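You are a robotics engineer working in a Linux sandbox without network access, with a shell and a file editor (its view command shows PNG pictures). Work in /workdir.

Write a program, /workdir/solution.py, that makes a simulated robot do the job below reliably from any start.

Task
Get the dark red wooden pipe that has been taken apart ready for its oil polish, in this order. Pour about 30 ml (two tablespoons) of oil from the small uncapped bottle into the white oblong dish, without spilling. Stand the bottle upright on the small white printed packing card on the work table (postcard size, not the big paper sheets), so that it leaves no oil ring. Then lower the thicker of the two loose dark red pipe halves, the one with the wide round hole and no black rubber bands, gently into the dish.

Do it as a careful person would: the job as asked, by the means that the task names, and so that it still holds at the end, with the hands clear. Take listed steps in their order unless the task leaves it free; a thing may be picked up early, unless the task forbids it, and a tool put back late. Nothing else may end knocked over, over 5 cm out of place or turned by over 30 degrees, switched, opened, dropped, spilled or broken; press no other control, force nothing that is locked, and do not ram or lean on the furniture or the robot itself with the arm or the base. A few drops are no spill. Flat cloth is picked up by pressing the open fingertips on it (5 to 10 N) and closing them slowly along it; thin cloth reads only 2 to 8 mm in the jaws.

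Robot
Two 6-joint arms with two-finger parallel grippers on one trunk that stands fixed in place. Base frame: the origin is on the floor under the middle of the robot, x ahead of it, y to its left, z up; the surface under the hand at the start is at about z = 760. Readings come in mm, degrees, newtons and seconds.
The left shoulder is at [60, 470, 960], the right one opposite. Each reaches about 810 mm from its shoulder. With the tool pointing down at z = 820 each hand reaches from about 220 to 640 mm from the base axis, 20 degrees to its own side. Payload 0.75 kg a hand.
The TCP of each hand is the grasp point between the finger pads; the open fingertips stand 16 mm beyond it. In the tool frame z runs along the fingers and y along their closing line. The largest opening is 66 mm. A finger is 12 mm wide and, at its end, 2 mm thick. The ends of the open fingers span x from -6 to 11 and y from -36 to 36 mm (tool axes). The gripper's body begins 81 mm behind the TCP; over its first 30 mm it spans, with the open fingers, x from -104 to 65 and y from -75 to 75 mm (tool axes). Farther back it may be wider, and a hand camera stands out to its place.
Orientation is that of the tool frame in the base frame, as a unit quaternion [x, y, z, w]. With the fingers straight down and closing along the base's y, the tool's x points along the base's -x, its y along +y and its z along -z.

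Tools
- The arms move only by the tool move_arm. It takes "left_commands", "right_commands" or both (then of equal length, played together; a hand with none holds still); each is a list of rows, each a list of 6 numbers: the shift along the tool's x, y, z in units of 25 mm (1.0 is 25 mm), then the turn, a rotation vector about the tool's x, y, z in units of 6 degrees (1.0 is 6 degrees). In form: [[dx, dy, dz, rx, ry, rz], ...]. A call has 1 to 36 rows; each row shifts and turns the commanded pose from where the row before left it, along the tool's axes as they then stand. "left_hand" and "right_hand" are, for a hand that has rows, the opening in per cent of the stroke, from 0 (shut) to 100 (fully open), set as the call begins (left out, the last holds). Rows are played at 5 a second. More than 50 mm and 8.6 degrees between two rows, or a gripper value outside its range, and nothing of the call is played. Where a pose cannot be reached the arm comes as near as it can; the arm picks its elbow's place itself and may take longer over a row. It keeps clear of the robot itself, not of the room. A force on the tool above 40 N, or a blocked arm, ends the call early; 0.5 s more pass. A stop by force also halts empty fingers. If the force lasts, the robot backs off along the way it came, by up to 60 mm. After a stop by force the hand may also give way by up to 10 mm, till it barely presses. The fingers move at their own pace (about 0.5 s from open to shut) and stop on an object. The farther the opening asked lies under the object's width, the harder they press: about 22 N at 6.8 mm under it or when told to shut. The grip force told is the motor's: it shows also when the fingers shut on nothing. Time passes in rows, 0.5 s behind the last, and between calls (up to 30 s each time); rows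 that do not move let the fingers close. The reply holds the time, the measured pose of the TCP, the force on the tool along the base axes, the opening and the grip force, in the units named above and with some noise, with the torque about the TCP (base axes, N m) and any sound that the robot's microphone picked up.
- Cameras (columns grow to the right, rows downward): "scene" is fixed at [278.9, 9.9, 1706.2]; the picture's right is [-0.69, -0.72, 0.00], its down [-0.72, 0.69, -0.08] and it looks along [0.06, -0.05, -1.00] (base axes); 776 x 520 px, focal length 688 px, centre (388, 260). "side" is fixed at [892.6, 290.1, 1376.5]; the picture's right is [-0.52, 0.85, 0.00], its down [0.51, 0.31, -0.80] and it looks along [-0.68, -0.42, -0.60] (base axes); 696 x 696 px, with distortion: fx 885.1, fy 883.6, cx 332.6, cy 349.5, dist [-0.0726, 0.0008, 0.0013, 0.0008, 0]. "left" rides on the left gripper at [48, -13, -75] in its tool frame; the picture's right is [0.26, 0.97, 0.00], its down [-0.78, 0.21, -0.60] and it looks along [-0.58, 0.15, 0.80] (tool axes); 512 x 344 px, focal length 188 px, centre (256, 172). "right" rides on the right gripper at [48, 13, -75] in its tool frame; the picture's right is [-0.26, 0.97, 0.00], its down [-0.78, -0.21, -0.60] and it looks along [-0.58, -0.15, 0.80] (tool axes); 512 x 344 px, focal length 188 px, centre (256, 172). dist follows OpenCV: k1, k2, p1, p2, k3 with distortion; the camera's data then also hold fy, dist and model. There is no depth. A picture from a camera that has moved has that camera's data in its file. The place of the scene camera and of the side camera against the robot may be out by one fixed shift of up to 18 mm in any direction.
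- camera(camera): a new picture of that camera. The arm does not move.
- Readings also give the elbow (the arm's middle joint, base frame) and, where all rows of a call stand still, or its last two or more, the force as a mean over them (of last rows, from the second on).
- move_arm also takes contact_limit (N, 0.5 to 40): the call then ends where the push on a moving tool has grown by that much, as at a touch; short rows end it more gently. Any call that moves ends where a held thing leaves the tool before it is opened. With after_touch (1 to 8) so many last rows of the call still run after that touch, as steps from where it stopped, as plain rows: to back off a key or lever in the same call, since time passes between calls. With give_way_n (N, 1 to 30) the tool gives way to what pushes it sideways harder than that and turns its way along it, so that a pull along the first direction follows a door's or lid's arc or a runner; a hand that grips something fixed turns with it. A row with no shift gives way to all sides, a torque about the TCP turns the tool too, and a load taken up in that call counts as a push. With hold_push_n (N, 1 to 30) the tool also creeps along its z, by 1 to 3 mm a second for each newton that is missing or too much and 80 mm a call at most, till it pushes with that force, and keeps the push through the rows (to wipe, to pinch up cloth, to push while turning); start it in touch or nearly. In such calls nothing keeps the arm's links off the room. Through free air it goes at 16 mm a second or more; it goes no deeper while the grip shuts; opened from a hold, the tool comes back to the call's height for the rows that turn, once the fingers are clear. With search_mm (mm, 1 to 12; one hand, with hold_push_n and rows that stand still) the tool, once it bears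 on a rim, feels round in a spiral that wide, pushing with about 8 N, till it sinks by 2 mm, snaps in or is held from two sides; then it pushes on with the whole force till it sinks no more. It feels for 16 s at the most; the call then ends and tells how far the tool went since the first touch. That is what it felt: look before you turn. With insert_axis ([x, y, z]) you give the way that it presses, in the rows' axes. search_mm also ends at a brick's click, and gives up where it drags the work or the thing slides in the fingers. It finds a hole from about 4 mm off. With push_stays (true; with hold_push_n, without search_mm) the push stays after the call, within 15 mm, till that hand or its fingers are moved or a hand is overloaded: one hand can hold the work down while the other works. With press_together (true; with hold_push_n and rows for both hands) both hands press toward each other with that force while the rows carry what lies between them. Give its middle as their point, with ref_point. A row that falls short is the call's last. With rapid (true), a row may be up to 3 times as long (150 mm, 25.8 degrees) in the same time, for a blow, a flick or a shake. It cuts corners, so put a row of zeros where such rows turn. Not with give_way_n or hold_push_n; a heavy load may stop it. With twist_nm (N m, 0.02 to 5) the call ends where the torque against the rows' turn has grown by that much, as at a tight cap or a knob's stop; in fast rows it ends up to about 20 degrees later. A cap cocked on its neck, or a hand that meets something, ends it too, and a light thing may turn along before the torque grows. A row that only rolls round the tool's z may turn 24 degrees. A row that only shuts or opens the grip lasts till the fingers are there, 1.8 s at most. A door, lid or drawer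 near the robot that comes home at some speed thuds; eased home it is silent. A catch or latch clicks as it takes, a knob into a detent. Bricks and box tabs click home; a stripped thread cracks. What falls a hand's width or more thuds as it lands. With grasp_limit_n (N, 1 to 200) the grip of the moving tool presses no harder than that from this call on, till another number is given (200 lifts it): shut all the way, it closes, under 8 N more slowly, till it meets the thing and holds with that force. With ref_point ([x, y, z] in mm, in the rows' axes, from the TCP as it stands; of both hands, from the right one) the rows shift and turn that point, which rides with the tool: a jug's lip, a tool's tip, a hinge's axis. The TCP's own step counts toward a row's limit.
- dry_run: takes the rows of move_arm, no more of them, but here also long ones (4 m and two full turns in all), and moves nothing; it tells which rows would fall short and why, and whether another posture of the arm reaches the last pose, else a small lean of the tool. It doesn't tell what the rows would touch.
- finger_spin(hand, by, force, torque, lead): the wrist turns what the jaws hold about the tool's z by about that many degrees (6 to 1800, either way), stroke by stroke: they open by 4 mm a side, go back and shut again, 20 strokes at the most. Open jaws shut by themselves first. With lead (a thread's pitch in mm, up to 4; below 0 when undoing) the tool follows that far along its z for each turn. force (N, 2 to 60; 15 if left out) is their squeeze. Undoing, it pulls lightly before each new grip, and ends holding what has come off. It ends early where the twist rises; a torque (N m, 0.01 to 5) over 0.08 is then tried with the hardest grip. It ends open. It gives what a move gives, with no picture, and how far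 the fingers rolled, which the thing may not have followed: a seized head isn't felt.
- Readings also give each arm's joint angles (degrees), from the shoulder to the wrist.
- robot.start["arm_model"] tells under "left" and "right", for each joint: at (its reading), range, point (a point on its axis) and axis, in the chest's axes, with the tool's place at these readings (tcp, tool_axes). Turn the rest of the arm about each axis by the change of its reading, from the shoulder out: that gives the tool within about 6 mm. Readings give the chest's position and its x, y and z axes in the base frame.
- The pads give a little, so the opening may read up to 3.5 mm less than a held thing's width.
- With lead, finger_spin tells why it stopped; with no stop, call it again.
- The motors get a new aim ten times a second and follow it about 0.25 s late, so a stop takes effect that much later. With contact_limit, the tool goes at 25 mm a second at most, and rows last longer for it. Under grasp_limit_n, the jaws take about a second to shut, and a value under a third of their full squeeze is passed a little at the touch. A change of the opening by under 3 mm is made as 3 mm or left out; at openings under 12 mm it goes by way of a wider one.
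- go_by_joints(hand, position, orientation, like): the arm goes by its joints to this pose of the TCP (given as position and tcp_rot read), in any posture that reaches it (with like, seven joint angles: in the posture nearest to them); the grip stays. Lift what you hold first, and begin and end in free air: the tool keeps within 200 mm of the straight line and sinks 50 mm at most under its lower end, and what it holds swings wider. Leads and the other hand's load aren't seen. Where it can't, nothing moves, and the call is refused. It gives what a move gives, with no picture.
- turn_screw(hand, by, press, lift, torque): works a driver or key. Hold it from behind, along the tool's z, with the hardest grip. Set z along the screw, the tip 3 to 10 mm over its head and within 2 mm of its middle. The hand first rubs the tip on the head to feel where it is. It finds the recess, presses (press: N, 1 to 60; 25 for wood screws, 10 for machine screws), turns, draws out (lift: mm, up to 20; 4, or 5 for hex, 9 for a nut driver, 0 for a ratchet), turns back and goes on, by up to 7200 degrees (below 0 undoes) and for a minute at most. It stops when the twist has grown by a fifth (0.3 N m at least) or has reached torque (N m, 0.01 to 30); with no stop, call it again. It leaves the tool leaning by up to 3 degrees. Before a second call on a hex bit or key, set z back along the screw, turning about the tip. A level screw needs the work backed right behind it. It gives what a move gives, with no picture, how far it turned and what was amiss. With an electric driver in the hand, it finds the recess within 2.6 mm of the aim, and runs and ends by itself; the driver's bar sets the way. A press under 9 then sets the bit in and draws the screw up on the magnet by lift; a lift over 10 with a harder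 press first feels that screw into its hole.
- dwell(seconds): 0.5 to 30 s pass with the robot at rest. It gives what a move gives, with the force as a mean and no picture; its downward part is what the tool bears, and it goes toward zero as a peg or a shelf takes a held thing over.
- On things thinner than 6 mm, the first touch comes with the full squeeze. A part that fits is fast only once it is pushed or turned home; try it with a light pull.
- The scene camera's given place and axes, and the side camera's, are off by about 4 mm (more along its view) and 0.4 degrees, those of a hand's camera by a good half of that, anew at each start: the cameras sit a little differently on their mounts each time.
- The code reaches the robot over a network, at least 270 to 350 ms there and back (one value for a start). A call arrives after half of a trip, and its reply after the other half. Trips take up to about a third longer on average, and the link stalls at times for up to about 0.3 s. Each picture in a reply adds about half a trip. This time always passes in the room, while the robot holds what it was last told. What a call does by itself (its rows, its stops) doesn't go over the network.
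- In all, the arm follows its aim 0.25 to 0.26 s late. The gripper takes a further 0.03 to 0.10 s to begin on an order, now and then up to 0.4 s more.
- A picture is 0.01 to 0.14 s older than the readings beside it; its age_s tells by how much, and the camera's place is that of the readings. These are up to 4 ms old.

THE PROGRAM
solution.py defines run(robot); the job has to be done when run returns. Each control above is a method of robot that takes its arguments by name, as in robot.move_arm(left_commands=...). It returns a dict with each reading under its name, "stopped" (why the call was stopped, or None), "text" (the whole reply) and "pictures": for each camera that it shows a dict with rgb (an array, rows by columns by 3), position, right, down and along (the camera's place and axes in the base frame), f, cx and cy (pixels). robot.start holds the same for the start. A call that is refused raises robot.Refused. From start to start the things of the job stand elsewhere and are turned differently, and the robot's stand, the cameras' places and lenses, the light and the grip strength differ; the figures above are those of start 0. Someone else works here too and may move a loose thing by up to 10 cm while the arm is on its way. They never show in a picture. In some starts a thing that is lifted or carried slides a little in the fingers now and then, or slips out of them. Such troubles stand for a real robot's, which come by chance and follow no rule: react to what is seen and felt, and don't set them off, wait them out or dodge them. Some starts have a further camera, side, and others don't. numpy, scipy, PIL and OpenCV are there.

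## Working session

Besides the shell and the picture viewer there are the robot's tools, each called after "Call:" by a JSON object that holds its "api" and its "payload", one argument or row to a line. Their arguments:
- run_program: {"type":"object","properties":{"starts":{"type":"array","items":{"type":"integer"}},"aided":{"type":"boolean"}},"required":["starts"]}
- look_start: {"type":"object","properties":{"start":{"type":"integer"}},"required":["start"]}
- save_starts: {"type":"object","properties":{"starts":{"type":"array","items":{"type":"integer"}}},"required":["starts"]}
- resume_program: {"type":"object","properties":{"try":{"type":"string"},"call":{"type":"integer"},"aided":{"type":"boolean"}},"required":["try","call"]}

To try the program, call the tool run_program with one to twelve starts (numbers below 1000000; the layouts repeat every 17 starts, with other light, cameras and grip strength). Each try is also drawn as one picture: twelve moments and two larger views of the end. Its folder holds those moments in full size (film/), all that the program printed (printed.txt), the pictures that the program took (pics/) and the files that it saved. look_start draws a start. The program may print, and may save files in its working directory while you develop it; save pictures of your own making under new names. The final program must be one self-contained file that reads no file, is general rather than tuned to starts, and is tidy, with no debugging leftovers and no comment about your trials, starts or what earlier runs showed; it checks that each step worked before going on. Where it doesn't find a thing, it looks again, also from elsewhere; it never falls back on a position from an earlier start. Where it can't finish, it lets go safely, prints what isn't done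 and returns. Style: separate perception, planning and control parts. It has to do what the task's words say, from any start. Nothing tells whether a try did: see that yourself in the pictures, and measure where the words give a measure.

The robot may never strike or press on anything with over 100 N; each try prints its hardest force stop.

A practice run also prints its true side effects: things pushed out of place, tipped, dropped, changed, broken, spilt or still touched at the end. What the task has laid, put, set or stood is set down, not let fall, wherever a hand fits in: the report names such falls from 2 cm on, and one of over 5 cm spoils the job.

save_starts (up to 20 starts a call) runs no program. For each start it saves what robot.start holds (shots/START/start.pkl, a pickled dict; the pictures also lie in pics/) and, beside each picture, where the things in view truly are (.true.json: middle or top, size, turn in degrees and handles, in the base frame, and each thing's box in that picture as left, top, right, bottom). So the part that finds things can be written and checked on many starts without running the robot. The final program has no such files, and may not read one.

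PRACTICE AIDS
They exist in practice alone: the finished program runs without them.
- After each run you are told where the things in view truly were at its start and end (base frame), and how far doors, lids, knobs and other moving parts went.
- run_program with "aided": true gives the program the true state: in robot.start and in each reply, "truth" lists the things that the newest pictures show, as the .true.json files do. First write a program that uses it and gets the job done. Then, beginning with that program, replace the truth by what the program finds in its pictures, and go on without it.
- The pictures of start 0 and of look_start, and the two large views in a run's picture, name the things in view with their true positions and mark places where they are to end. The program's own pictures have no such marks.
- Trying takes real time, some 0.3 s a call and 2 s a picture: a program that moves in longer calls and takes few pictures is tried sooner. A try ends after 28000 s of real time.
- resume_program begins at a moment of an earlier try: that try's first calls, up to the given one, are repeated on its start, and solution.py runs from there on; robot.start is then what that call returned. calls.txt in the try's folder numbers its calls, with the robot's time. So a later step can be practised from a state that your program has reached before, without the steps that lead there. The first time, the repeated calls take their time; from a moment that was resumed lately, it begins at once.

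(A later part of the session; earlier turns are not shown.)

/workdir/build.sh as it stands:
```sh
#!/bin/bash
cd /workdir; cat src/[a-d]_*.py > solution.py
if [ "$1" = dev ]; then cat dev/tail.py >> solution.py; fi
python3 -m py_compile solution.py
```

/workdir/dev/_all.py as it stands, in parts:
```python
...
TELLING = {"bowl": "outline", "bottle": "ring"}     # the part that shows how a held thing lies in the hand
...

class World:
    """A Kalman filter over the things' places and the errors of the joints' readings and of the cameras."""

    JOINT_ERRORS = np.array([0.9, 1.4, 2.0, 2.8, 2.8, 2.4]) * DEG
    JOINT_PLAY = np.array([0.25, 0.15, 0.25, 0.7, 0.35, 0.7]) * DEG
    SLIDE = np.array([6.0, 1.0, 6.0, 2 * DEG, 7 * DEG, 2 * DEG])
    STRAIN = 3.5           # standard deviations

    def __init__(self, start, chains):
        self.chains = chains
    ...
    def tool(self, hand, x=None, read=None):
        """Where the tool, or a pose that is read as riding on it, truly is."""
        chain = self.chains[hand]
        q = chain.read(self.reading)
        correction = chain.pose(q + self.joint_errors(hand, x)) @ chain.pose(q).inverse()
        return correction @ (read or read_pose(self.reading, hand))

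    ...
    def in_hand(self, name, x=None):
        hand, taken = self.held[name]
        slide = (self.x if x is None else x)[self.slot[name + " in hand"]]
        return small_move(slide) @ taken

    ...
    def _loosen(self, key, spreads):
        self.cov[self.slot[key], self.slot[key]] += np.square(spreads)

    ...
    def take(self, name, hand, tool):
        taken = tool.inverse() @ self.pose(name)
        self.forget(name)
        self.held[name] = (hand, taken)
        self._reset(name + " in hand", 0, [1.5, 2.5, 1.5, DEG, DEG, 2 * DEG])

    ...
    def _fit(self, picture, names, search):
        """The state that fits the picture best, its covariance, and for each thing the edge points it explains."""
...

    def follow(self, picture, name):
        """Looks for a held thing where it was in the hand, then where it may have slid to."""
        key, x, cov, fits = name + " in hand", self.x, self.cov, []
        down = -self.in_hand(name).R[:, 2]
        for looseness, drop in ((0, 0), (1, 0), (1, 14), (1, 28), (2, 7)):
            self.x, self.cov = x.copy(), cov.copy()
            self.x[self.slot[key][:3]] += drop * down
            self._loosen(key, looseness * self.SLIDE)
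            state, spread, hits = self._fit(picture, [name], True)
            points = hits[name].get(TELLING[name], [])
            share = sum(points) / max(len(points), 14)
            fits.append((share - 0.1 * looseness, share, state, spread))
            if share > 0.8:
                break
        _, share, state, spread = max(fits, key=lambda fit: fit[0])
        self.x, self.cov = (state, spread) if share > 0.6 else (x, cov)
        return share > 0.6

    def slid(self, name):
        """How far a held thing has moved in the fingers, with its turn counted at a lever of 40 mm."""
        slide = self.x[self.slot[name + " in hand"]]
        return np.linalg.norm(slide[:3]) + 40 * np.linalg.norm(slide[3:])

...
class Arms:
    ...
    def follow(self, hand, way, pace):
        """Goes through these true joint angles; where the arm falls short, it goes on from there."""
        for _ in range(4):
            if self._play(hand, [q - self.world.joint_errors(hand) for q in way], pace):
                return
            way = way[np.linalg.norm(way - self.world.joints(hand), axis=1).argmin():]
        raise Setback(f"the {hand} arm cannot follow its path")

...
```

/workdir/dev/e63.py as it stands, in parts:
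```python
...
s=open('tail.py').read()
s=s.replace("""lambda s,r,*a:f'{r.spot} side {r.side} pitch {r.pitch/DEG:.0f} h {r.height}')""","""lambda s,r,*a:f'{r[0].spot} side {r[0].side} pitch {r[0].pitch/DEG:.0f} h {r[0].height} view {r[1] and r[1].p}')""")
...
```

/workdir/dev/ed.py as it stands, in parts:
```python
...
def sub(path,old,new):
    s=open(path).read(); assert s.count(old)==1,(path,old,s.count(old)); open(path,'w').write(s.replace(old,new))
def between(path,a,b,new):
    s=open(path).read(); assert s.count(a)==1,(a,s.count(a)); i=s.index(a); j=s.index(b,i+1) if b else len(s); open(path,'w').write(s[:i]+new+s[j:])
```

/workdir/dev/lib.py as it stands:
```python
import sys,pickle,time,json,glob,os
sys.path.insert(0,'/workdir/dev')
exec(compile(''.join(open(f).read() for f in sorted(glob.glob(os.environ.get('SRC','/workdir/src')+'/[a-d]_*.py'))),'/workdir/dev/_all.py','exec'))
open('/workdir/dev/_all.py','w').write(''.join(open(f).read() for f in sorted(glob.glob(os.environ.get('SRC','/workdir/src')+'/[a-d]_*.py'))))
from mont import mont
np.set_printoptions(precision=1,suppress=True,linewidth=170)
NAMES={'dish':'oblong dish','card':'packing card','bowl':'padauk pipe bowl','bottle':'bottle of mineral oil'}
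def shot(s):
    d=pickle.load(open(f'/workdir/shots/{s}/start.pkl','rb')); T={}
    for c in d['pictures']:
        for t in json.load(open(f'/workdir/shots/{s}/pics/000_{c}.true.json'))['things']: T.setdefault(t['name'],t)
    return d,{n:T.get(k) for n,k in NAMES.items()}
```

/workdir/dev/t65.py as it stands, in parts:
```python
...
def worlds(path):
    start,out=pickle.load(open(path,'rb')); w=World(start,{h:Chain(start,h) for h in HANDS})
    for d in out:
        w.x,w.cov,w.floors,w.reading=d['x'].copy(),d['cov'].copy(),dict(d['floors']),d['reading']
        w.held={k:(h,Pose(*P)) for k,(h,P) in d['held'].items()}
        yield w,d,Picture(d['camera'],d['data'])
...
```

```bash
cd /workdir; cat src/d_control.py; cat dev/tail.py
```

```text
# ======================================================================================
# Control
# ======================================================================================

WIDTHS = {"bottle": (39.0, 50.0), "bowl": (20.0, 38.0)}      # what the jaws may read on each thing
BRISK, CAREFUL, SLOW = 32.0, 14.0, 4.0     # mm a row
SLIDE_LIMITS = {"bottle": 15.0, "bowl": 9.0}
STEADY_STREAM = 10.0                       # ml to keep above the lip while pouring
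AFTERFLOW = 0.4                            # the share of these that runs out while the bottle is righted
ATTEMPTS = 8


class Arms:
    """Plays paths as rows, and makes up for the joints' errors, sag and friction."""

    def __init__(self, robot, world):
        self.robot, self.world, self.chains = robot, world, world.chains
        self.command = {hand: self.chains[hand].read(world.reading) for hand in HANDS}
        self.lead = {hand: np.zeros(6) for hand in HANDS}      # of the command over the reading that it aims at

    def _aim(self, hand):
        return self.command[hand] - self.lead[hand]

    @staticmethod
    def _friction(q, way):
        """How far each joint rests behind its command, after moving this way; most when the shoulder lifts."""
        forward = np.array([0, 0.6, 0.4, 0, 0, 0]) * DEG
        back = np.array([0, 0.9 * DEG + 0.019 * q[1], 0.3 * DEG, 0, 0, 0])
        return np.where(way > 0, forward, -back)

    def _call(self, hand, commands, **options):
        """Plays one row for each of these joint commands, and tells whether the arm could take them all."""
        poses = [self.chains[hand].pose(q) for q in [self.command[hand], *commands]]
        steps = [before.inverse() @ after for before, after in zip(poses, poses[1:])]
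        rows = np.round([[*step.p / 25, *rotvec(step.R) / (6 * DEG)] for step in steps], 6).tolist()
        reply = self.world.reading = self.robot.move_arm(**{hand + "_commands": rows}, **options)
        complete = not reply["stopped"] and "out of reach" not in reply["text"]
        if reply["stopped"]:
            self.lead[hand] = np.zeros(6)
        self.command[hand] = commands[-1] if complete else self.chains[hand].read(reply) + self.lead[hand]
        load = self.world.load(hand)
        if load and not self.holds(hand, load):
            self.world.forget(load)
            raise Setback(f"the {load} slipped out of the fingers")
        if reply["stopped"]:
            raise Setback(f"the {hand} arm was stopped: {reply['stopped']}")
        return complete

    def _play(self, hand, aims, pace):
        chain, commands = self.chains[hand], [self.command[hand]]
        for aim in aims:
            way = aim - (commands[-1] - self.lead[hand])
            self.lead[hand] = np.where(np.abs(way) > 0.2 * DEG, self._friction(aim, way), self.lead[hand])
            q, goal = commands[-1], aim + self.lead[hand]
            span = chain.pose(q).to(chain.pose(goal))
            turning = max(np.linalg.norm(span[3:]), np.abs(goal - q).max()) / DEG
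            commands += list(np.linspace(q, goal, int(max(np.linalg.norm(span[:3]), 5 * turning) / pace) + 2)[1:])
        commands = commands[1:] + commands[-1:]
        self.world.stir(hand, 0.2 if len(commands) > 6 else 0.7)
        return all(self._call(hand, commands[first:first + 36]) for first in range(0, len(commands), 36))

    def follow(self, hand, way, pace):
        """Goes through these true joint angles; where the arm falls short, it goes on from there."""
        for _ in range(4):
            if self._play(hand, [q - self.world.joint_errors(hand) for q in way], pace):
                return
            way = way[np.linalg.norm(way - self.world.joints(hand), axis=1).argmin():]
        raise Setback(f"the {hand} arm cannot follow its path")

    def nudge(self, hand, tool, pace=CAREFUL):
        """Moves the command on by what the tool lacks of this nearby pose."""
        step = self.chains[hand].step(self.world.joints(hand), self.world.tool(hand).to(tool), 30.0)
        self._play(hand, [self._aim(hand) + step], pace)

    def roll(self, hand, hinge, angle):
        """Turns the tool this far about the hinge by its last joint alone, which keeps the arm from jerking."""
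        axis = self.chains[hand].links(self.world.joints(hand))[2][Chain.WRIST_ROLL]
        self._play(hand, [self._aim(hand) + [0, 0, 0, 0, 0, angle / (hinge @ axis)]], CAREFUL)

    def settle(self, hand, tool, within):
        for _ in range(5):
            error = self.world.tool(hand).to(tool)
            if np.linalg.norm(error[:3]) < within and np.linalg.norm(error[3:]) < within * DEG:
                return
            self.nudge(hand, tool)

    def grip(self, hand, opening):
        self._call(hand, [self.command[hand]] * 5, **{hand + "_hand": 100 * opening / FULL_OPENING})

    def holds(self, hand, name):
        return WIDTHS[name][0] < self.world.opening(hand) < WIDTHS[name][1]

    def wait(self, seconds):
        self.world.reading = self.robot.dwell(seconds=float(seconds))


class Job:
    """The steps of the job, each with its checks."""

    def __init__(self, robot):
        self.robot = robot
        self.world = World(robot.start, {hand: Chain(robot.start, hand) for hand in HANDS})
        self.planner = Planner(self.world)
        self.arms = Arms(robot, self.world)
        self.pictures = {camera: Picture(camera, robot.start["pictures"][camera]) for camera in HANDS + ("scene",)}
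        self.floor = None
        self.taken_from = {}
        self.doubted = {}          # of each thing, the place at which it was last missed
        self.load_in_sight = False
        self.source = None         # where the oil lands, in the dish's frame
        self.oil = 0.0
        self.tipped = False
        self.pouring_tilt = FIRST_TILT
        self.undone = ["pour the oil", "stand the bottle on the card", "lower the pipe bowl into the dish"]

    # ---- moving

    def pace(self, hand):
        return CAREFUL if self.world.load(hand) else BRISK

    def go(self, hand, tool):
        self.arms.follow(hand, self.planner.route(hand, self.planner.reach(hand, tool)), self.pace(hand))

    def glide(self, hand, tool):
        way = self.planner.line(hand, tool)
        if way is None:
            raise Setback(f"the {hand} arm cannot go straight on")
        self.arms.follow(hand, way, CAREFUL)

    def back_off(self, hand):
        """Draws a low, empty hand straight away from whatever is between its fingers."""
        tool = self.world.tool(hand)
        if tool.p[2] < self.world.table + 140:
            for goal in (backed_off(tool, STANDOFF), backed_off(tool, STANDOFF / 2), tool.shifted(STANDOFF * UP)):
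                if self.planner.line(hand, goal):
                    return self.glide(hand, goal)

    def rest(self, hand):
        goal = self.planner.rest(hand)
        if np.linalg.norm(self.world.tool(hand).p - goal.p) > 50:
            if not self.world.load(hand):
                self.back_off(hand)
            self.go(hand, goal)

    # ---- looking

    def picture(self, camera):
        self.pictures[camera] = Picture(camera, self.robot.camera(camera=camera)["pictures"][camera])
        return self.pictures[camera]

    def look(self, camera):
        """Takes a picture, and gives the verdicts on the camera's own load and on the things that stand about."""
        picture, load = self.picture(camera), camera in HANDS and self.world.load(camera)
        verdicts = {load: self.world.follow(picture, load)} if load else {}
        return {**verdicts, **self.world.observe(picture, list(self.world.floors))}

    def witness(self, hand, name):
        """The verdict of the free hand, which goes to look at the thing if need be, and comes back."""
        def judge():
            return self.world.observe(self.picture(hand), list(self.world.floors), learn=False)[name]

        if judge():
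            return True
        before, view = self.world.tool(hand), self.planner.witness(hand, name, self.pictures[hand])
        if view is None:
            return None
        self.go(hand, view)
        verdict = judge()
        self.go(hand, before)
        return verdict

    def confirm(self, name, hand):
        """Checks that the thing a hand has come to is still in its place, and has it sought anew if that is in doubt.

        The scene camera judges best. Where a doubt has come to nothing before, any camera may
        clear the thing, and it may also stay hidden.
        """
        place = self.world.pose(name).p
        wary = np.linalg.norm(place - self.doubted.get(name, 0)) > 5
        verdicts = {self.look("scene")[name]}
        if not (wary and False in verdicts):
            verdicts.add(self.look(hand)[name])
            if True not in verdicts:
                verdicts.add(self.witness(OTHER[hand], name))
        if True not in verdicts and (wary or False in verdicts):
            self.doubted[name] = place
            self.world.forget(name)
            raise Setback(f"the {name} is not seen where it was")

    def viewpoints(self):
        """Pictures to search: from above, then with the arms out of the way, then from the free hands."""
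        yield self.picture("scene")
        for hand in sorted(HANDS, key=lambda hand: bool(self.world.load(hand))):
            if np.linalg.norm(self.world.tool(hand).p - self.planner.rest(hand).p) > 50:
                self.rest(hand)
                yield self.picture("scene")
        for hand in HANDS:
            if not self.world.load(hand):
                for tool in self.planner.search_views(hand):
                    self.go(hand, tool)
                    yield self.picture(hand)
                self.rest(hand)

    def locate(self, name):
        """Finds a thing whose place is unknown or has changed."""
        self.world.forget(name)
        if not any(self.world.discover(picture, name) for picture in self.viewpoints()):
            raise Failure(f"the {name} is nowhere to be seen standing on the table")

    def refresh(self):
        """Checks all things from above, and finds those that are missing or were moved."""
        picture = self.picture("scene")
        verdicts = self.world.observe(picture, list(self.world.floors))
        for name in SHAPES:
            if name not in self.world.held and verdicts.get(name, False) is False:
                self.locate(name)

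    def survey(self):
        """Finds the things, and learns each arm's errors from views of them."""
        for hand in HANDS:
            self.rest(hand)
        self.refresh()
        for hand in HANDS:
            near = min(HULLS, key=lambda name: np.linalg.norm(self.world.pose(name).p - self.world.chains[hand].shoulder))
            target, good = np.mean([self.world.pose(name).p for name in ("dish", "card", near, near)], 0), 0
            for tool in self.planner.views(hand, target):
                self.go(hand, tool)
                good += sum(map(bool, self.look(hand).values())) >= 2
                if good == 2:
                    break
            self.rest(hand)
            if not good:
                raise Setback(f"the {hand} hand's camera does not show the things where they should be")
        self.refresh()
        self.floor = DishFloor(self.world, self.pictures["scene"])
        self.floor.note_dry(self.pictures["scene"])

    # ---- taking and setting down

    def pick(self, name, grip):
        world, hand = self.world, grip.hand
        self.rest(OTHER[hand])
        if abs(world.opening(hand) - FULL_OPENING) > 3:
            self.arms.grip(hand, FULL_OPENING)
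        self.go(hand, backed_off(world.pose(name) @ grip.tool, STANDOFF))
        for distance in (STANDOFF / 2, 12, None):
            self.confirm(name, hand)
            if distance:
                self.glide(hand, backed_off(world.pose(name) @ grip.tool, distance))
            if distance == STANDOFF / 2 and grip.opening < FULL_OPENING:
                self.arms.grip(hand, grip.opening)
        self.arms.settle(hand, world.pose(name) @ grip.tool, 2.0)
        self.taken_from[name] = world.pose(name)
        self.arms.grip(hand, 0)
        if not self.arms.holds(hand, name):
            self.arms.grip(hand, grip.opening)
            world.forget(name)
            raise Setback(f"the fingers did not close on the {name}")
        world.take(name, hand, world.tool(hand))
        self.load_in_sight = self.look(hand)[name]
        world.take(name, hand, world.tool(hand))       # slides count from where the closed fingers have put it
        lifted = world.tool(hand).shifted(CARRY_HEIGHT * UP)
        self.glide(hand, lifted)
        self.arms.settle(hand, lifted, 6.0)
        self.check_hold(name)

    def sits_well(self, name):
        """Whether a held thing still lies in the fingers much as it was taken."""
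        before, self.load_in_sight = self.load_in_sight, self.look(self.world.held[name][0])[name]
        return self.world.slid(name) < SLIDE_LIMITS[name] and (self.load_in_sight or not before)

    def put_back(self, name):
        """Sets a held thing down where it was taken; a bottle that may be oily goes on the card."""
        on_card = name == "bottle" and self.tipped and self.world.knows("card")
        place = self.planner.bottle_place() if on_card else self.taken_from[name]
        self.go(self.world.held[name][0], self.planner.holding(name, place, CARRY_HEIGHT))
        self.set_down(name, place)

    def check_hold(self, name):
        if not self.sits_well(name):
            self.put_back(name)
            raise Setback(f"the {name} slid in the fingers")

    def set_down(self, name, place):
        """Lowers the held thing in short steps till it bears on what is under it, and lets go."""
        world, hand = self.world, self.world.held[name][0]
        self.look(hand)
        self.arms.nudge(hand, self.planner.holding(name, place, 18))
        in_sight = self.look(hand)[name]
        stalls, height = 0, world.pose(name).p[2] - place.p[2]
        while stalls < (2 if height < 5 else 5) and height > -15:
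            self.arms.nudge(hand, self.planner.holding(name, place, height - np.clip(height - 7, 2.5, 8)), SLOW)
            before, height = height, world.pose(name).p[2] - place.p[2]
            stalls = stalls + 1 if before - height < 0.8 else 0
        if height <= -15 or (in_sight and height > 12):
            self.glide(hand, self.planner.holding(name, place, CARRY_HEIGHT))
            raise Setback(f"the {name} does not come to stand at the height it should")
        world.release(name, place.p[2] - world.table)
        self.arms.grip(hand, FULL_OPENING if name == "bottle" else BOWL_OPENING)
        self.rest(hand)

    # ---- the steps

    def take_bottle(self, floor=None):
        if "bottle" not in self.world.held:
            self.refresh()
            self.pick("bottle", self.planner.bottle_grip(floor))
        return self.world.held["bottle"][0]

    def gauge(self, cameras):
        """The least and the most oil that the dish may hold; a Setback if the dish is gone."""
        pictures = [self.picture(camera) for camera in cameras]
        verdicts = (self.world.observe(picture, ["dish"], learn=False)["dish"] for picture in pictures)
        if next((verdict for verdict in verdicts if verdict is not None), True) is False:
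            self.world.forget("dish")
            raise Setback("the dish is no longer where it was")
        return self.floor.oil(pictures, self.source)

    def dose(self, hand, pour, cameras):
        """Tilts on step by step so that the stream never dies down, as a trickle may creep along the bottle."""
        puddle, _ = self.gauge(cameras)
        if not self.tipped:
            for camera in cameras:
                self.floor.note_dry(self.pictures[camera])
            self.tipped, puddle = True, 0.0
        stream, before, poured, pending = Stream(self.world, puddle), self.oil, 0.0, 0.0
        while self.oil < OIL_WANTED - 1:
            wanted = min(STEADY_STREAM, OIL_WANTED + 3 - before - poured)
            step = np.clip((wanted - pending) / OIL_PER_TILT, 0, 2 * DEG)
            self.pouring_tilt += step
            if self.pouring_tilt > LAST_TILT:
                raise Failure(f"the bottle gave only about {self.oil:.0f} ml")
            if poured < 0.5:
                self.arms.nudge(hand, self.planner.pouring(pour, self.pouring_tilt))
            else:
                self.arms.roll(hand, unit(np.cross(UP, self.world.pose("bottle").R[:, 2])), step)
            stream.update(*self.gauge(cameras))
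            poured, pending = stream.amounts()
            self.oil = before + poured + AFTERFLOW * pending

    def tilt_through(self, hand, pour, tilts, pace):
        self.arms.follow(hand, [self.planner.reach(hand, self.planner.pouring(pour, tilt)) for tilt in tilts], pace)

    def pour_oil(self):
        world, planner, hand = self.world, self.planner, self.take_bottle(self.floor)
        plan = planner.pour(self.floor, self.pictures, self.source if self.tipped else None)
        if plan is None:
            self.put_back("bottle")
            raise Setback(f"the {hand} hand cannot pour into the dish")
        (pour, view), watcher = plan, OTHER[hand]
        self.source, cameras = pour.spot, ["scene"]
        if view is not None:
            self.go(watcher, view)
            cameras.append(watcher)
            self.look(watcher)
        self.gauge(cameras)
        self.go(hand, planner.pouring(pour, 0))
        self.check_hold("bottle")
        self.confirm("dish", hand)
        self.pouring_tilt = max(FIRST_TILT, self.pouring_tilt - 5 * DEG)
        try:
            self.tilt_through(hand, pour, np.linspace(0, FIRST_TILT, 6)[1:], CAREFUL)
            self.look(hand)
            self.arms.settle(hand, planner.pouring(pour, FIRST_TILT), 4.0)
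            self.dose(hand, pour, cameras)
        finally:
            if "bottle" in world.held:
                self.tilt_through(hand, pour._replace(height=pour.height + 10), np.linspace(FIRST_TILT, 0, 4), 2 * CAREFUL)
                self.arms.wait(2)
                self.look(hand)
                self.rest(watcher)
                self.go(hand, planner.holding("bottle", planner.bottle_place(), CARRY_HEIGHT))
        _, most = self.gauge(["scene"])
        if most < 0.73 * OIL_WANTED:
            self.oil = most
            raise Setback("there is too little oil in the dish")
        print(f"The dish holds about {self.oil:.0f} ml of oil.")

    def bottle_on_card(self):
        return self.world.within("bottle", "card", np.subtract(CARD_HALF, BOTTLE_RADIUS))

    def stand_bottle(self):
        world, hand = self.world, self.take_bottle()
        self.go(hand, self.planner.holding("bottle", self.planner.bottle_place(), CARRY_HEIGHT))
        self.confirm("card", hand)
        self.set_down("bottle", self.planner.bottle_place())
        self.refresh()
        if not self.bottle_on_card():
            raise Setback("the bottle does not stand wholly on the card")

    def lower_bowl(self):
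        world = self.world
        if "bowl" not in world.held:
            self.refresh()
            self.pick("bowl", self.planner.bowl_grip(self.floor))
        hand = world.held["bowl"][0]
        choice = self.planner.bowl_place(Grip(hand, world.in_hand("bowl").inverse(), BOWL_OPENING), self.floor)
        if choice is None:
            raise Failure("there is no room for the pipe bowl in the dish")
        self.go(hand, self.planner.holding("bowl", world.pose("dish") @ choice[1], CARRY_HEIGHT))
        self.confirm("dish", hand)
        self.set_down("bowl", world.pose("dish") @ choice[1])
        self.refresh()
        if not world.within("bowl", "dish", DISH_FLOOR_HALF):
            raise Setback("the pipe bowl is not in the dish")

    def attempt(self, step):
        for remaining in reversed(range(ATTEMPTS)):
            try:
                return step()
            except Setback as setback:
                if not remaining:
                    raise
                print(f"Trying again, as {setback}.")
                self.recover()

    def recover(self):
        """Clears the empty hands away and brings the picture of the table up to date."""
        for hand in HANDS:
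            if not self.world.load(hand):
                if self.world.opening(hand) < BOWL_OPENING - 5:
                    self.arms.grip(hand, BOWL_OPENING)
                self.rest(hand)
        self.refresh()

    def do(self):
        self.attempt(self.survey)
        for step in (self.pour_oil, self.stand_bottle, self.lower_bowl):
            self.attempt(step)
            self.undone.pop(0)
        if not self.bottle_on_card():
            self.undone.append("stand the bottle on the card again")
            self.attempt(self.stand_bottle)

    def leave_safely(self):
        """Puts back what a hand still holds, and clears the hands away."""
        for name in list(self.world.held):
            self.put_back(name)
        for hand in HANDS:
            self.rest(hand)


def run(robot):
    job = Job(robot)
    try:
        job.do()
        print("The job is done.")
    except (Failure, robot.Refused) as failure:
        print(f"Stopped, as {failure}. Not done: {'; '.join(job.undone)}.")
        try:
            job.leave_safely()
        except (Failure, robot.Refused) as trouble:
            print(f"The hands could not be cleared away, as {trouble}.")


# ---- dev recorder
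import pickle as _pk, time as _tm, traceback as _tb, sys as _sys
_run=run
class _Rec:
    def __init__(s,robot): s.r=robot; s.start=robot.start; s.Refused=robot.Refused; s.log=[]
    def __getattr__(s,n):
        def f(**k):
            r=getattr(s.r,n)(**k); s.log.append((n,k,dict(r))); return r
        return f
def instrument(out):
    np.set_printoptions(precision=1,suppress=True,linewidth=200)
    def wrap(cls,name,fmt):
        old=getattr(cls,name)
        def new(s,*a,**k):
            t0=_tm.process_time(); r=old(s,*a,**k); txt=fmt(s,r,*a,**k)
            if txt: print(f'{name}: {txt}'+(f' [{_tm.process_time()-t0:.1f}s]' if _tm.process_time()-t0>1.5 else ''),file=out,flush=True)
            return r
        setattr(cls,name,new)
    def err(w,h,T):
        e=w.tool(h).to(T); return f"{h[0]} t={w.reading['t']} p={w.tool(h).p-[0,0,760]} lack={e[:3]} {np.linalg.norm(e[3:])/DEG:.1f}d q={np.degrees(w.joints(h)).round()} F={w.reading[h+'_contact_force']} w={w.opening(h)}"
    wrap(Arms,'follow',lambda s,r,h,way,p:f'{len(way)} '+err(s.world,h,s.chains[h].pose(way[-1])))
    wrap(Arms,'nudge',lambda s,r,h,T,*a:err(s.world,h,T)+(f" tilt={np.degrees(np.arccos(s.world.pose('bottle').R[2,2])):.1f}" if s.world.load(h)=='bottle' else ''))
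    wrap(Arms,'grip',lambda s,r,h,o:f"{h} {o} w={s.world.opening(h)} g={s.world.reading[h+'_grip_force']}")
    def obs(s,r,p,names,**k):
        if all(n in s.held for n in names): return ''
        return f"#{getattr(p,'n','')} {p.camera} "+' '.join(n+{True:'+',False:'X',None:'.'}[v]+(str(s.pose(n).p[:2]) if v else '') for n,v in r.items())+(f' off={np.degrees(s.joint_errors(p.camera))}' if p.camera in HANDS else '')+f' z={s.table:.1f}'
    wrap(World,'observe',obs)
    wrap(World,'follow',lambda s,r,p,n:f"#{getattr(p,'n','')} {n} {r} slide={s.x[s.slot[n+' in hand']][:3]} {np.degrees(s.x[s.slot[n+' in hand']][3:])}")
    wrap(World,'discover',lambda s,r,p,n,*a:f'{n} {p.camera} {r}')
    wrap(DishFloor,'oil',lambda s,r,*a:f'{r} tint='+' '.join(f"{np.nan_to_num(np.nanpercentile(np.append(s.tints(p)-s.dry.get(p.camera,0),0),[10,50,90]))*100}".replace(' ','_') for p in a[0]))
    wrap(Arms,'roll',lambda s,r,h,_,a:f"t={s.world.reading['t']} {a/DEG:.2f} -> 0 tilt={np.degrees(np.arccos(s.world.pose('bottle').R[2,2])):.1f}")
    wrap(Stream,'amounts',lambda s,r:f'{r}')
    wrap(Planner,'pour',lambda s,r,*a:r and f'{r[0].spot} side {r[0].side} pitch {r[0].pitch/DEG:.0f} h {r[0].height} view {r[1] and r[1].p}')
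    wrap(Planner,'watch',lambda s,r,*a:f'{r[0]:.2f} side {a[2].side} pitch {a[2].pitch/DEG:.0f} h {a[2].height}')
    wrap(Planner,'bottle_grip',lambda s,r,*a:f'{r.hand} pitch {np.degrees(np.arcsin(-r.tool.R[2,2])):.0f} gap {s.approach_gap("bottle",r):.0f}')
    wrap(Planner,'bowl_grip',lambda s,r,f:f'{r.hand} z {r.tool.R[:,2]*10} gap {s.approach_gap("bowl",r):.0f}')
    old=Job.picture
    def picture(s,c):
        p=old(s,c); p.n=len(s.robot.log); return p
    Job.picture=picture
def run(robot):
    r=_Rec(robot); out=open('dbg.txt','w'); instrument(out)
    try: _run(r)
    except Exception: _tb.print_exc(file=out); print(_tb.format_exc()[-600:])
    finally:
        _pk.dump((dict(robot.start),r.log),open('log.pkl','wb')); out.close()
```

```bash
cd /workdir/dev; cat ed.py; cat t65.py; ls holds | wc -l; ls holds | tr '\n' ' '
```

```text
A,B,C,D=['/workdir/src/'+f for f in ('a_base.py','b_perception.py','c_planning.py','d_control.py')]
def sub(path,old,new):
    s=open(path).read(); assert s.count(old)==1,(path,old,s.count(old)); open(path,'w').write(s.replace(old,new))
def between(path,a,b,new):
    s=open(path).read(); assert s.count(a)==1,(a,s.count(a)); i=s.index(a); j=s.index(b,i+1) if b else len(s); open(path,'w').write(s[:i]+new+s[j:])
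"""all hypotheses for each dumped in-hand look"""
from lib import *
def worlds(path):
    start,out=pickle.load(open(path,'rb')); w=World(start,{h:Chain(start,h) for h in HANDS})
    for d in out:
        w.x,w.cov,w.floors,w.reading=d['x'].copy(),d['cov'].copy(),dict(d['floors']),d['reading']
        w.held={k:(h,Pose(*P)) for k,(h,P) in d['held'].items()}
        yield w,d,Picture(d['camera'],d['data'])
if __name__=='__main__':
  for path in sys.argv[1:]:
    for w,d,p in worlds(path):
        name=d['name']; key=name+' in hand'; x,cov=w.x,w.cov; down=-w.in_hand(name).R[:,2]; res=[]
        for loose,drop in ((0,0),(1,0),(1,14),(1,28),(2,7)):
            w.x,w.cov=x.copy(),cov.copy(); w.x[w.slot[key][:3]]+=drop*down; w._loosen(key,loose*w.SLIDE)
            st,sp,hits=w._fit(p,[name],True); s=(st-x)[w.slot[key]]
            res.append((loose,drop,round(float(np.linalg.norm(s[:3])+40*np.linalg.norm(s[3:])),1),{k:(int(np.sum(v)),len(v)) for k,v in hits[name].items()}))
            if loose==0 and len(hits[name].get(TELLING[name],[]))>=14 and np.mean(hits[name][TELLING[name]])>0.8 and d['n']%4: break
        w.x,w.cov=x,cov
        s=d['after']-x[w.slot[key]]
        print(json.dumps([os.path.basename(path)[:-4],d['n'],name,round(float(np.degrees(np.arccos(min(1,w.pose(name).R[2,2]))))),bool(d['seen']),round(float(np.linalg.norm(s[:3])+40*np.linalg.norm(s[3:])),1),res]),flush=True)
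50
017_start221.pkl 017_start222.pkl 017_start223.pkl 017_start226.pkl 017_start228.pkl 017_start230.pkl 017_start231.pkl 017_start232.pkl 017_start234.pkl 017_start235.pkl 017_start236.pkl 017_start237.pkl 018_start238.pkl 018_start241.pkl 018_start242.pkl 018_start244.pkl 018_start246.pkl 018_start247.pkl 018_start248.pkl 018_start249.pkl 018_start250.pkl 018_start251.pkl 018_start254.pkl 018_start256.pkl 024_start241.pkl 024_start262.pkl 024_start266.pkl 024_start270.pkl 027_start307.pkl 027_start308.pkl 027_start314.pkl 027_start321.pkl 029_start326.pkl 029_start333.pkl 029_start335.pkl 029_start341.pkl 029_start344.pkl 029_start348.pkl 030_start357.pkl 030_start358.pkl 030_start359.pkl 030_start360.pkl 030_start361.pkl 030_start362.pkl 030_start363.pkl 030_start364.pkl 030_start365.pkl 030_start366.pkl 030_start367.pkl 030_start368.pkl 
```

```bash
cd /workdir/dev; cp -r ../src /tmp/src_030; cat > e80.py <<'EOF'
from ed import *
between(B,'    def follow(self, picture, name):','    def slid(self, name):','''    def follow(self, picture, name):
        """Looks for a held thing where it was in the hand, then where it may have slid to, which needs a clearer fit."""
        key, x, cov, fits = name + " in hand", self.x, self.cov, []
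        down = -self.in_hand(name).R[:, 2]
        for looseness, drop in ((0, 0), (1, 0), (1, 14), (1, 28), (2, 7)):
            self.x, self.cov = x.copy(), cov.copy()
            self.x[self.slot[key][:3]] += drop * down
            self._loosen(key, looseness * self.SLIDE)
            state, spread, hits = self._fit(picture, [name], True)
            share = held_share(name, hits[name])
            if share > (0.6 if np.linalg.norm((state - x)[self.slot[key][:3]]) < 12 else 0.8):
                fits.append((share - 0.1 * looseness, state, spread))
            if share > 0.8:
                break
        _, self.x, self.cov = max(fits, key=lambda fit: fit[0], default=(0, x, cov))
        return bool(fits)

''')
sub(B,'''class World:
''','''def held_share(name, hits):
    """How much of a held thing's telling part fits; where that is mostly hidden, a bottle's foot counts too."""
    points = hits.get(TELLING[name], [])
    if len(points) < 14:
        points = points + hits.get("foot", [])
    return sum(points) / max(len(points), 14)


class World:
''')
sub(D,'''        world.take(name, hand, world.tool(hand))       # slides count from where the closed fingers have put it
''','')
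sub(D,'"bowl": 9.0}','"bowl": 13.0}')
EOF
python3 e80.py; cd ..; ./build.sh dev; cd dev; cat > t67.py <<'EOF'
"""new follow against recorded"""
from t65 import *
for path in sys.argv[1:]:
    for w,d,p in worlds(path):
        name=d['name']; key=name+' in hand'; x=w.x.copy()
        r=w.follow(p,name); m=lambda s:np.linalg.norm(s[:3])+40*np.linalg.norm(s[3:])
        new=m((w.x-x)[w.slot[key]]); old=m(d['after']-x[w.slot[key]]); diff=m(w.x[w.slot[key]]-d['after'])
        print(os.path.basename(path)[:-4],d['n'],name,'old',bool(d['seen']),round(old,1),'new',r,round(new,1),'DIFF' if (r!=bool(d['seen']) or diff>2) else '', 'BIG' if new>9 else '',flush=True)
EOF
nproc; time (ls holds/*.pkl | xargs -P 4 -n 4 python3 t67.py > /tmp/h3); wc -l /tmp/h3; grep "DIFF\|BIG" /tmp/h3 | sort; grep -c "new False" /tmp/h3
```

```text
2
709 /tmp/h3
017_start232 28 bottle old False 0.0 new True 1.1 DIFF 
017_start232 30 bottle old False 0.0 new True 0.8 DIFF 
018_start241 120 bottle old True 22.6 new True 22.6  BIG
018_start241 37 bottle old True 38.9 new True 38.9  BIG
018_start241 62 bottle old True 39.1 new True 39.1  BIG
018_start241 90 bottle old True 29.0 new True 29.0  BIG
018_start246 31 bottle old False 0.0 new True 0.5 DIFF 
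018_start246 33 bottle old False 0.0 new True 0.4 DIFF 
018_start249 31 bottle old False 0.0 new True 1.0 DIFF 
018_start249 33 bottle old False 0.0 new True 1.1 DIFF 
018_start250 31 bottle old False 0.0 new True 0.9 DIFF 
024_start241 36 bottle old True 45.0 new True 45.0  BIG
024_start266 31 bottle old False 0.0 new True 1.4 DIFF 
024_start266 33 bottle old False 0.0 new True 2.2 DIFF 
027_start314 34 bottle old True 25.0 new True 25.0  BIG
029_start335 38 bottle old False 0.0 new True 0.6 DIFF 
030_start357 33 bottle old True 34.9 new True 34.9  BIG
030_start361 31 bottle old False 0.0 new True 0.8 DIFF 
030_start368 31 bottle old True 38.7 new True 0.6 DIFF 
3
real	3m0.888s
user	5m51.724s
sys	0m1.871s
```

```bash
cd /workdir/dev; cat > e81.py <<'EOF'
from ed import *
sub(D,'''        while stalls < (2 if height < 5 else 5) and height > -15:
''','''        while stalls < (2 if height < 5 else 5) and height > -DEEPEST_FEEL:
''')
sub(D,'''        if height <= -15 or (in_sight and height > 12):
            self.glide''','''        if height <= -DEEPEST_FEEL or (in_sight and height > 12 and name not in self.balked):
            self.balked.add(name)
            self.glide''')
sub(D,'''        self.load_in_sight = False
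''','''        self.balked = set()        # the things that have once come to bear too high
        self.load_in_sight = False
''')
sub(D,'''STEADY_STREAM = 10.0 ''','''DEEPEST_FEEL = 40.0                        # how far under the expected height a load is felt down to
STEADY_STREAM = 10.0 ''')
EOF
python3 e81.py; cd ..; ./build.sh dev; grep -n "DEEPEST\|balked" solution.py
```

```text
1246:DEEPEST_FEEL = 40.0                        # how far under the expected height a load is felt down to
1348:        self.balked = set()        # the things that have once come to bear too high
1530:        while stalls < (2 if height < 5 else 5) and height > -DEEPEST_FEEL:
1534:        if height <= -DEEPEST_FEEL or (in_sight and height > 12 and name not in self.balked):
1535:            self.balked.add(name)
```

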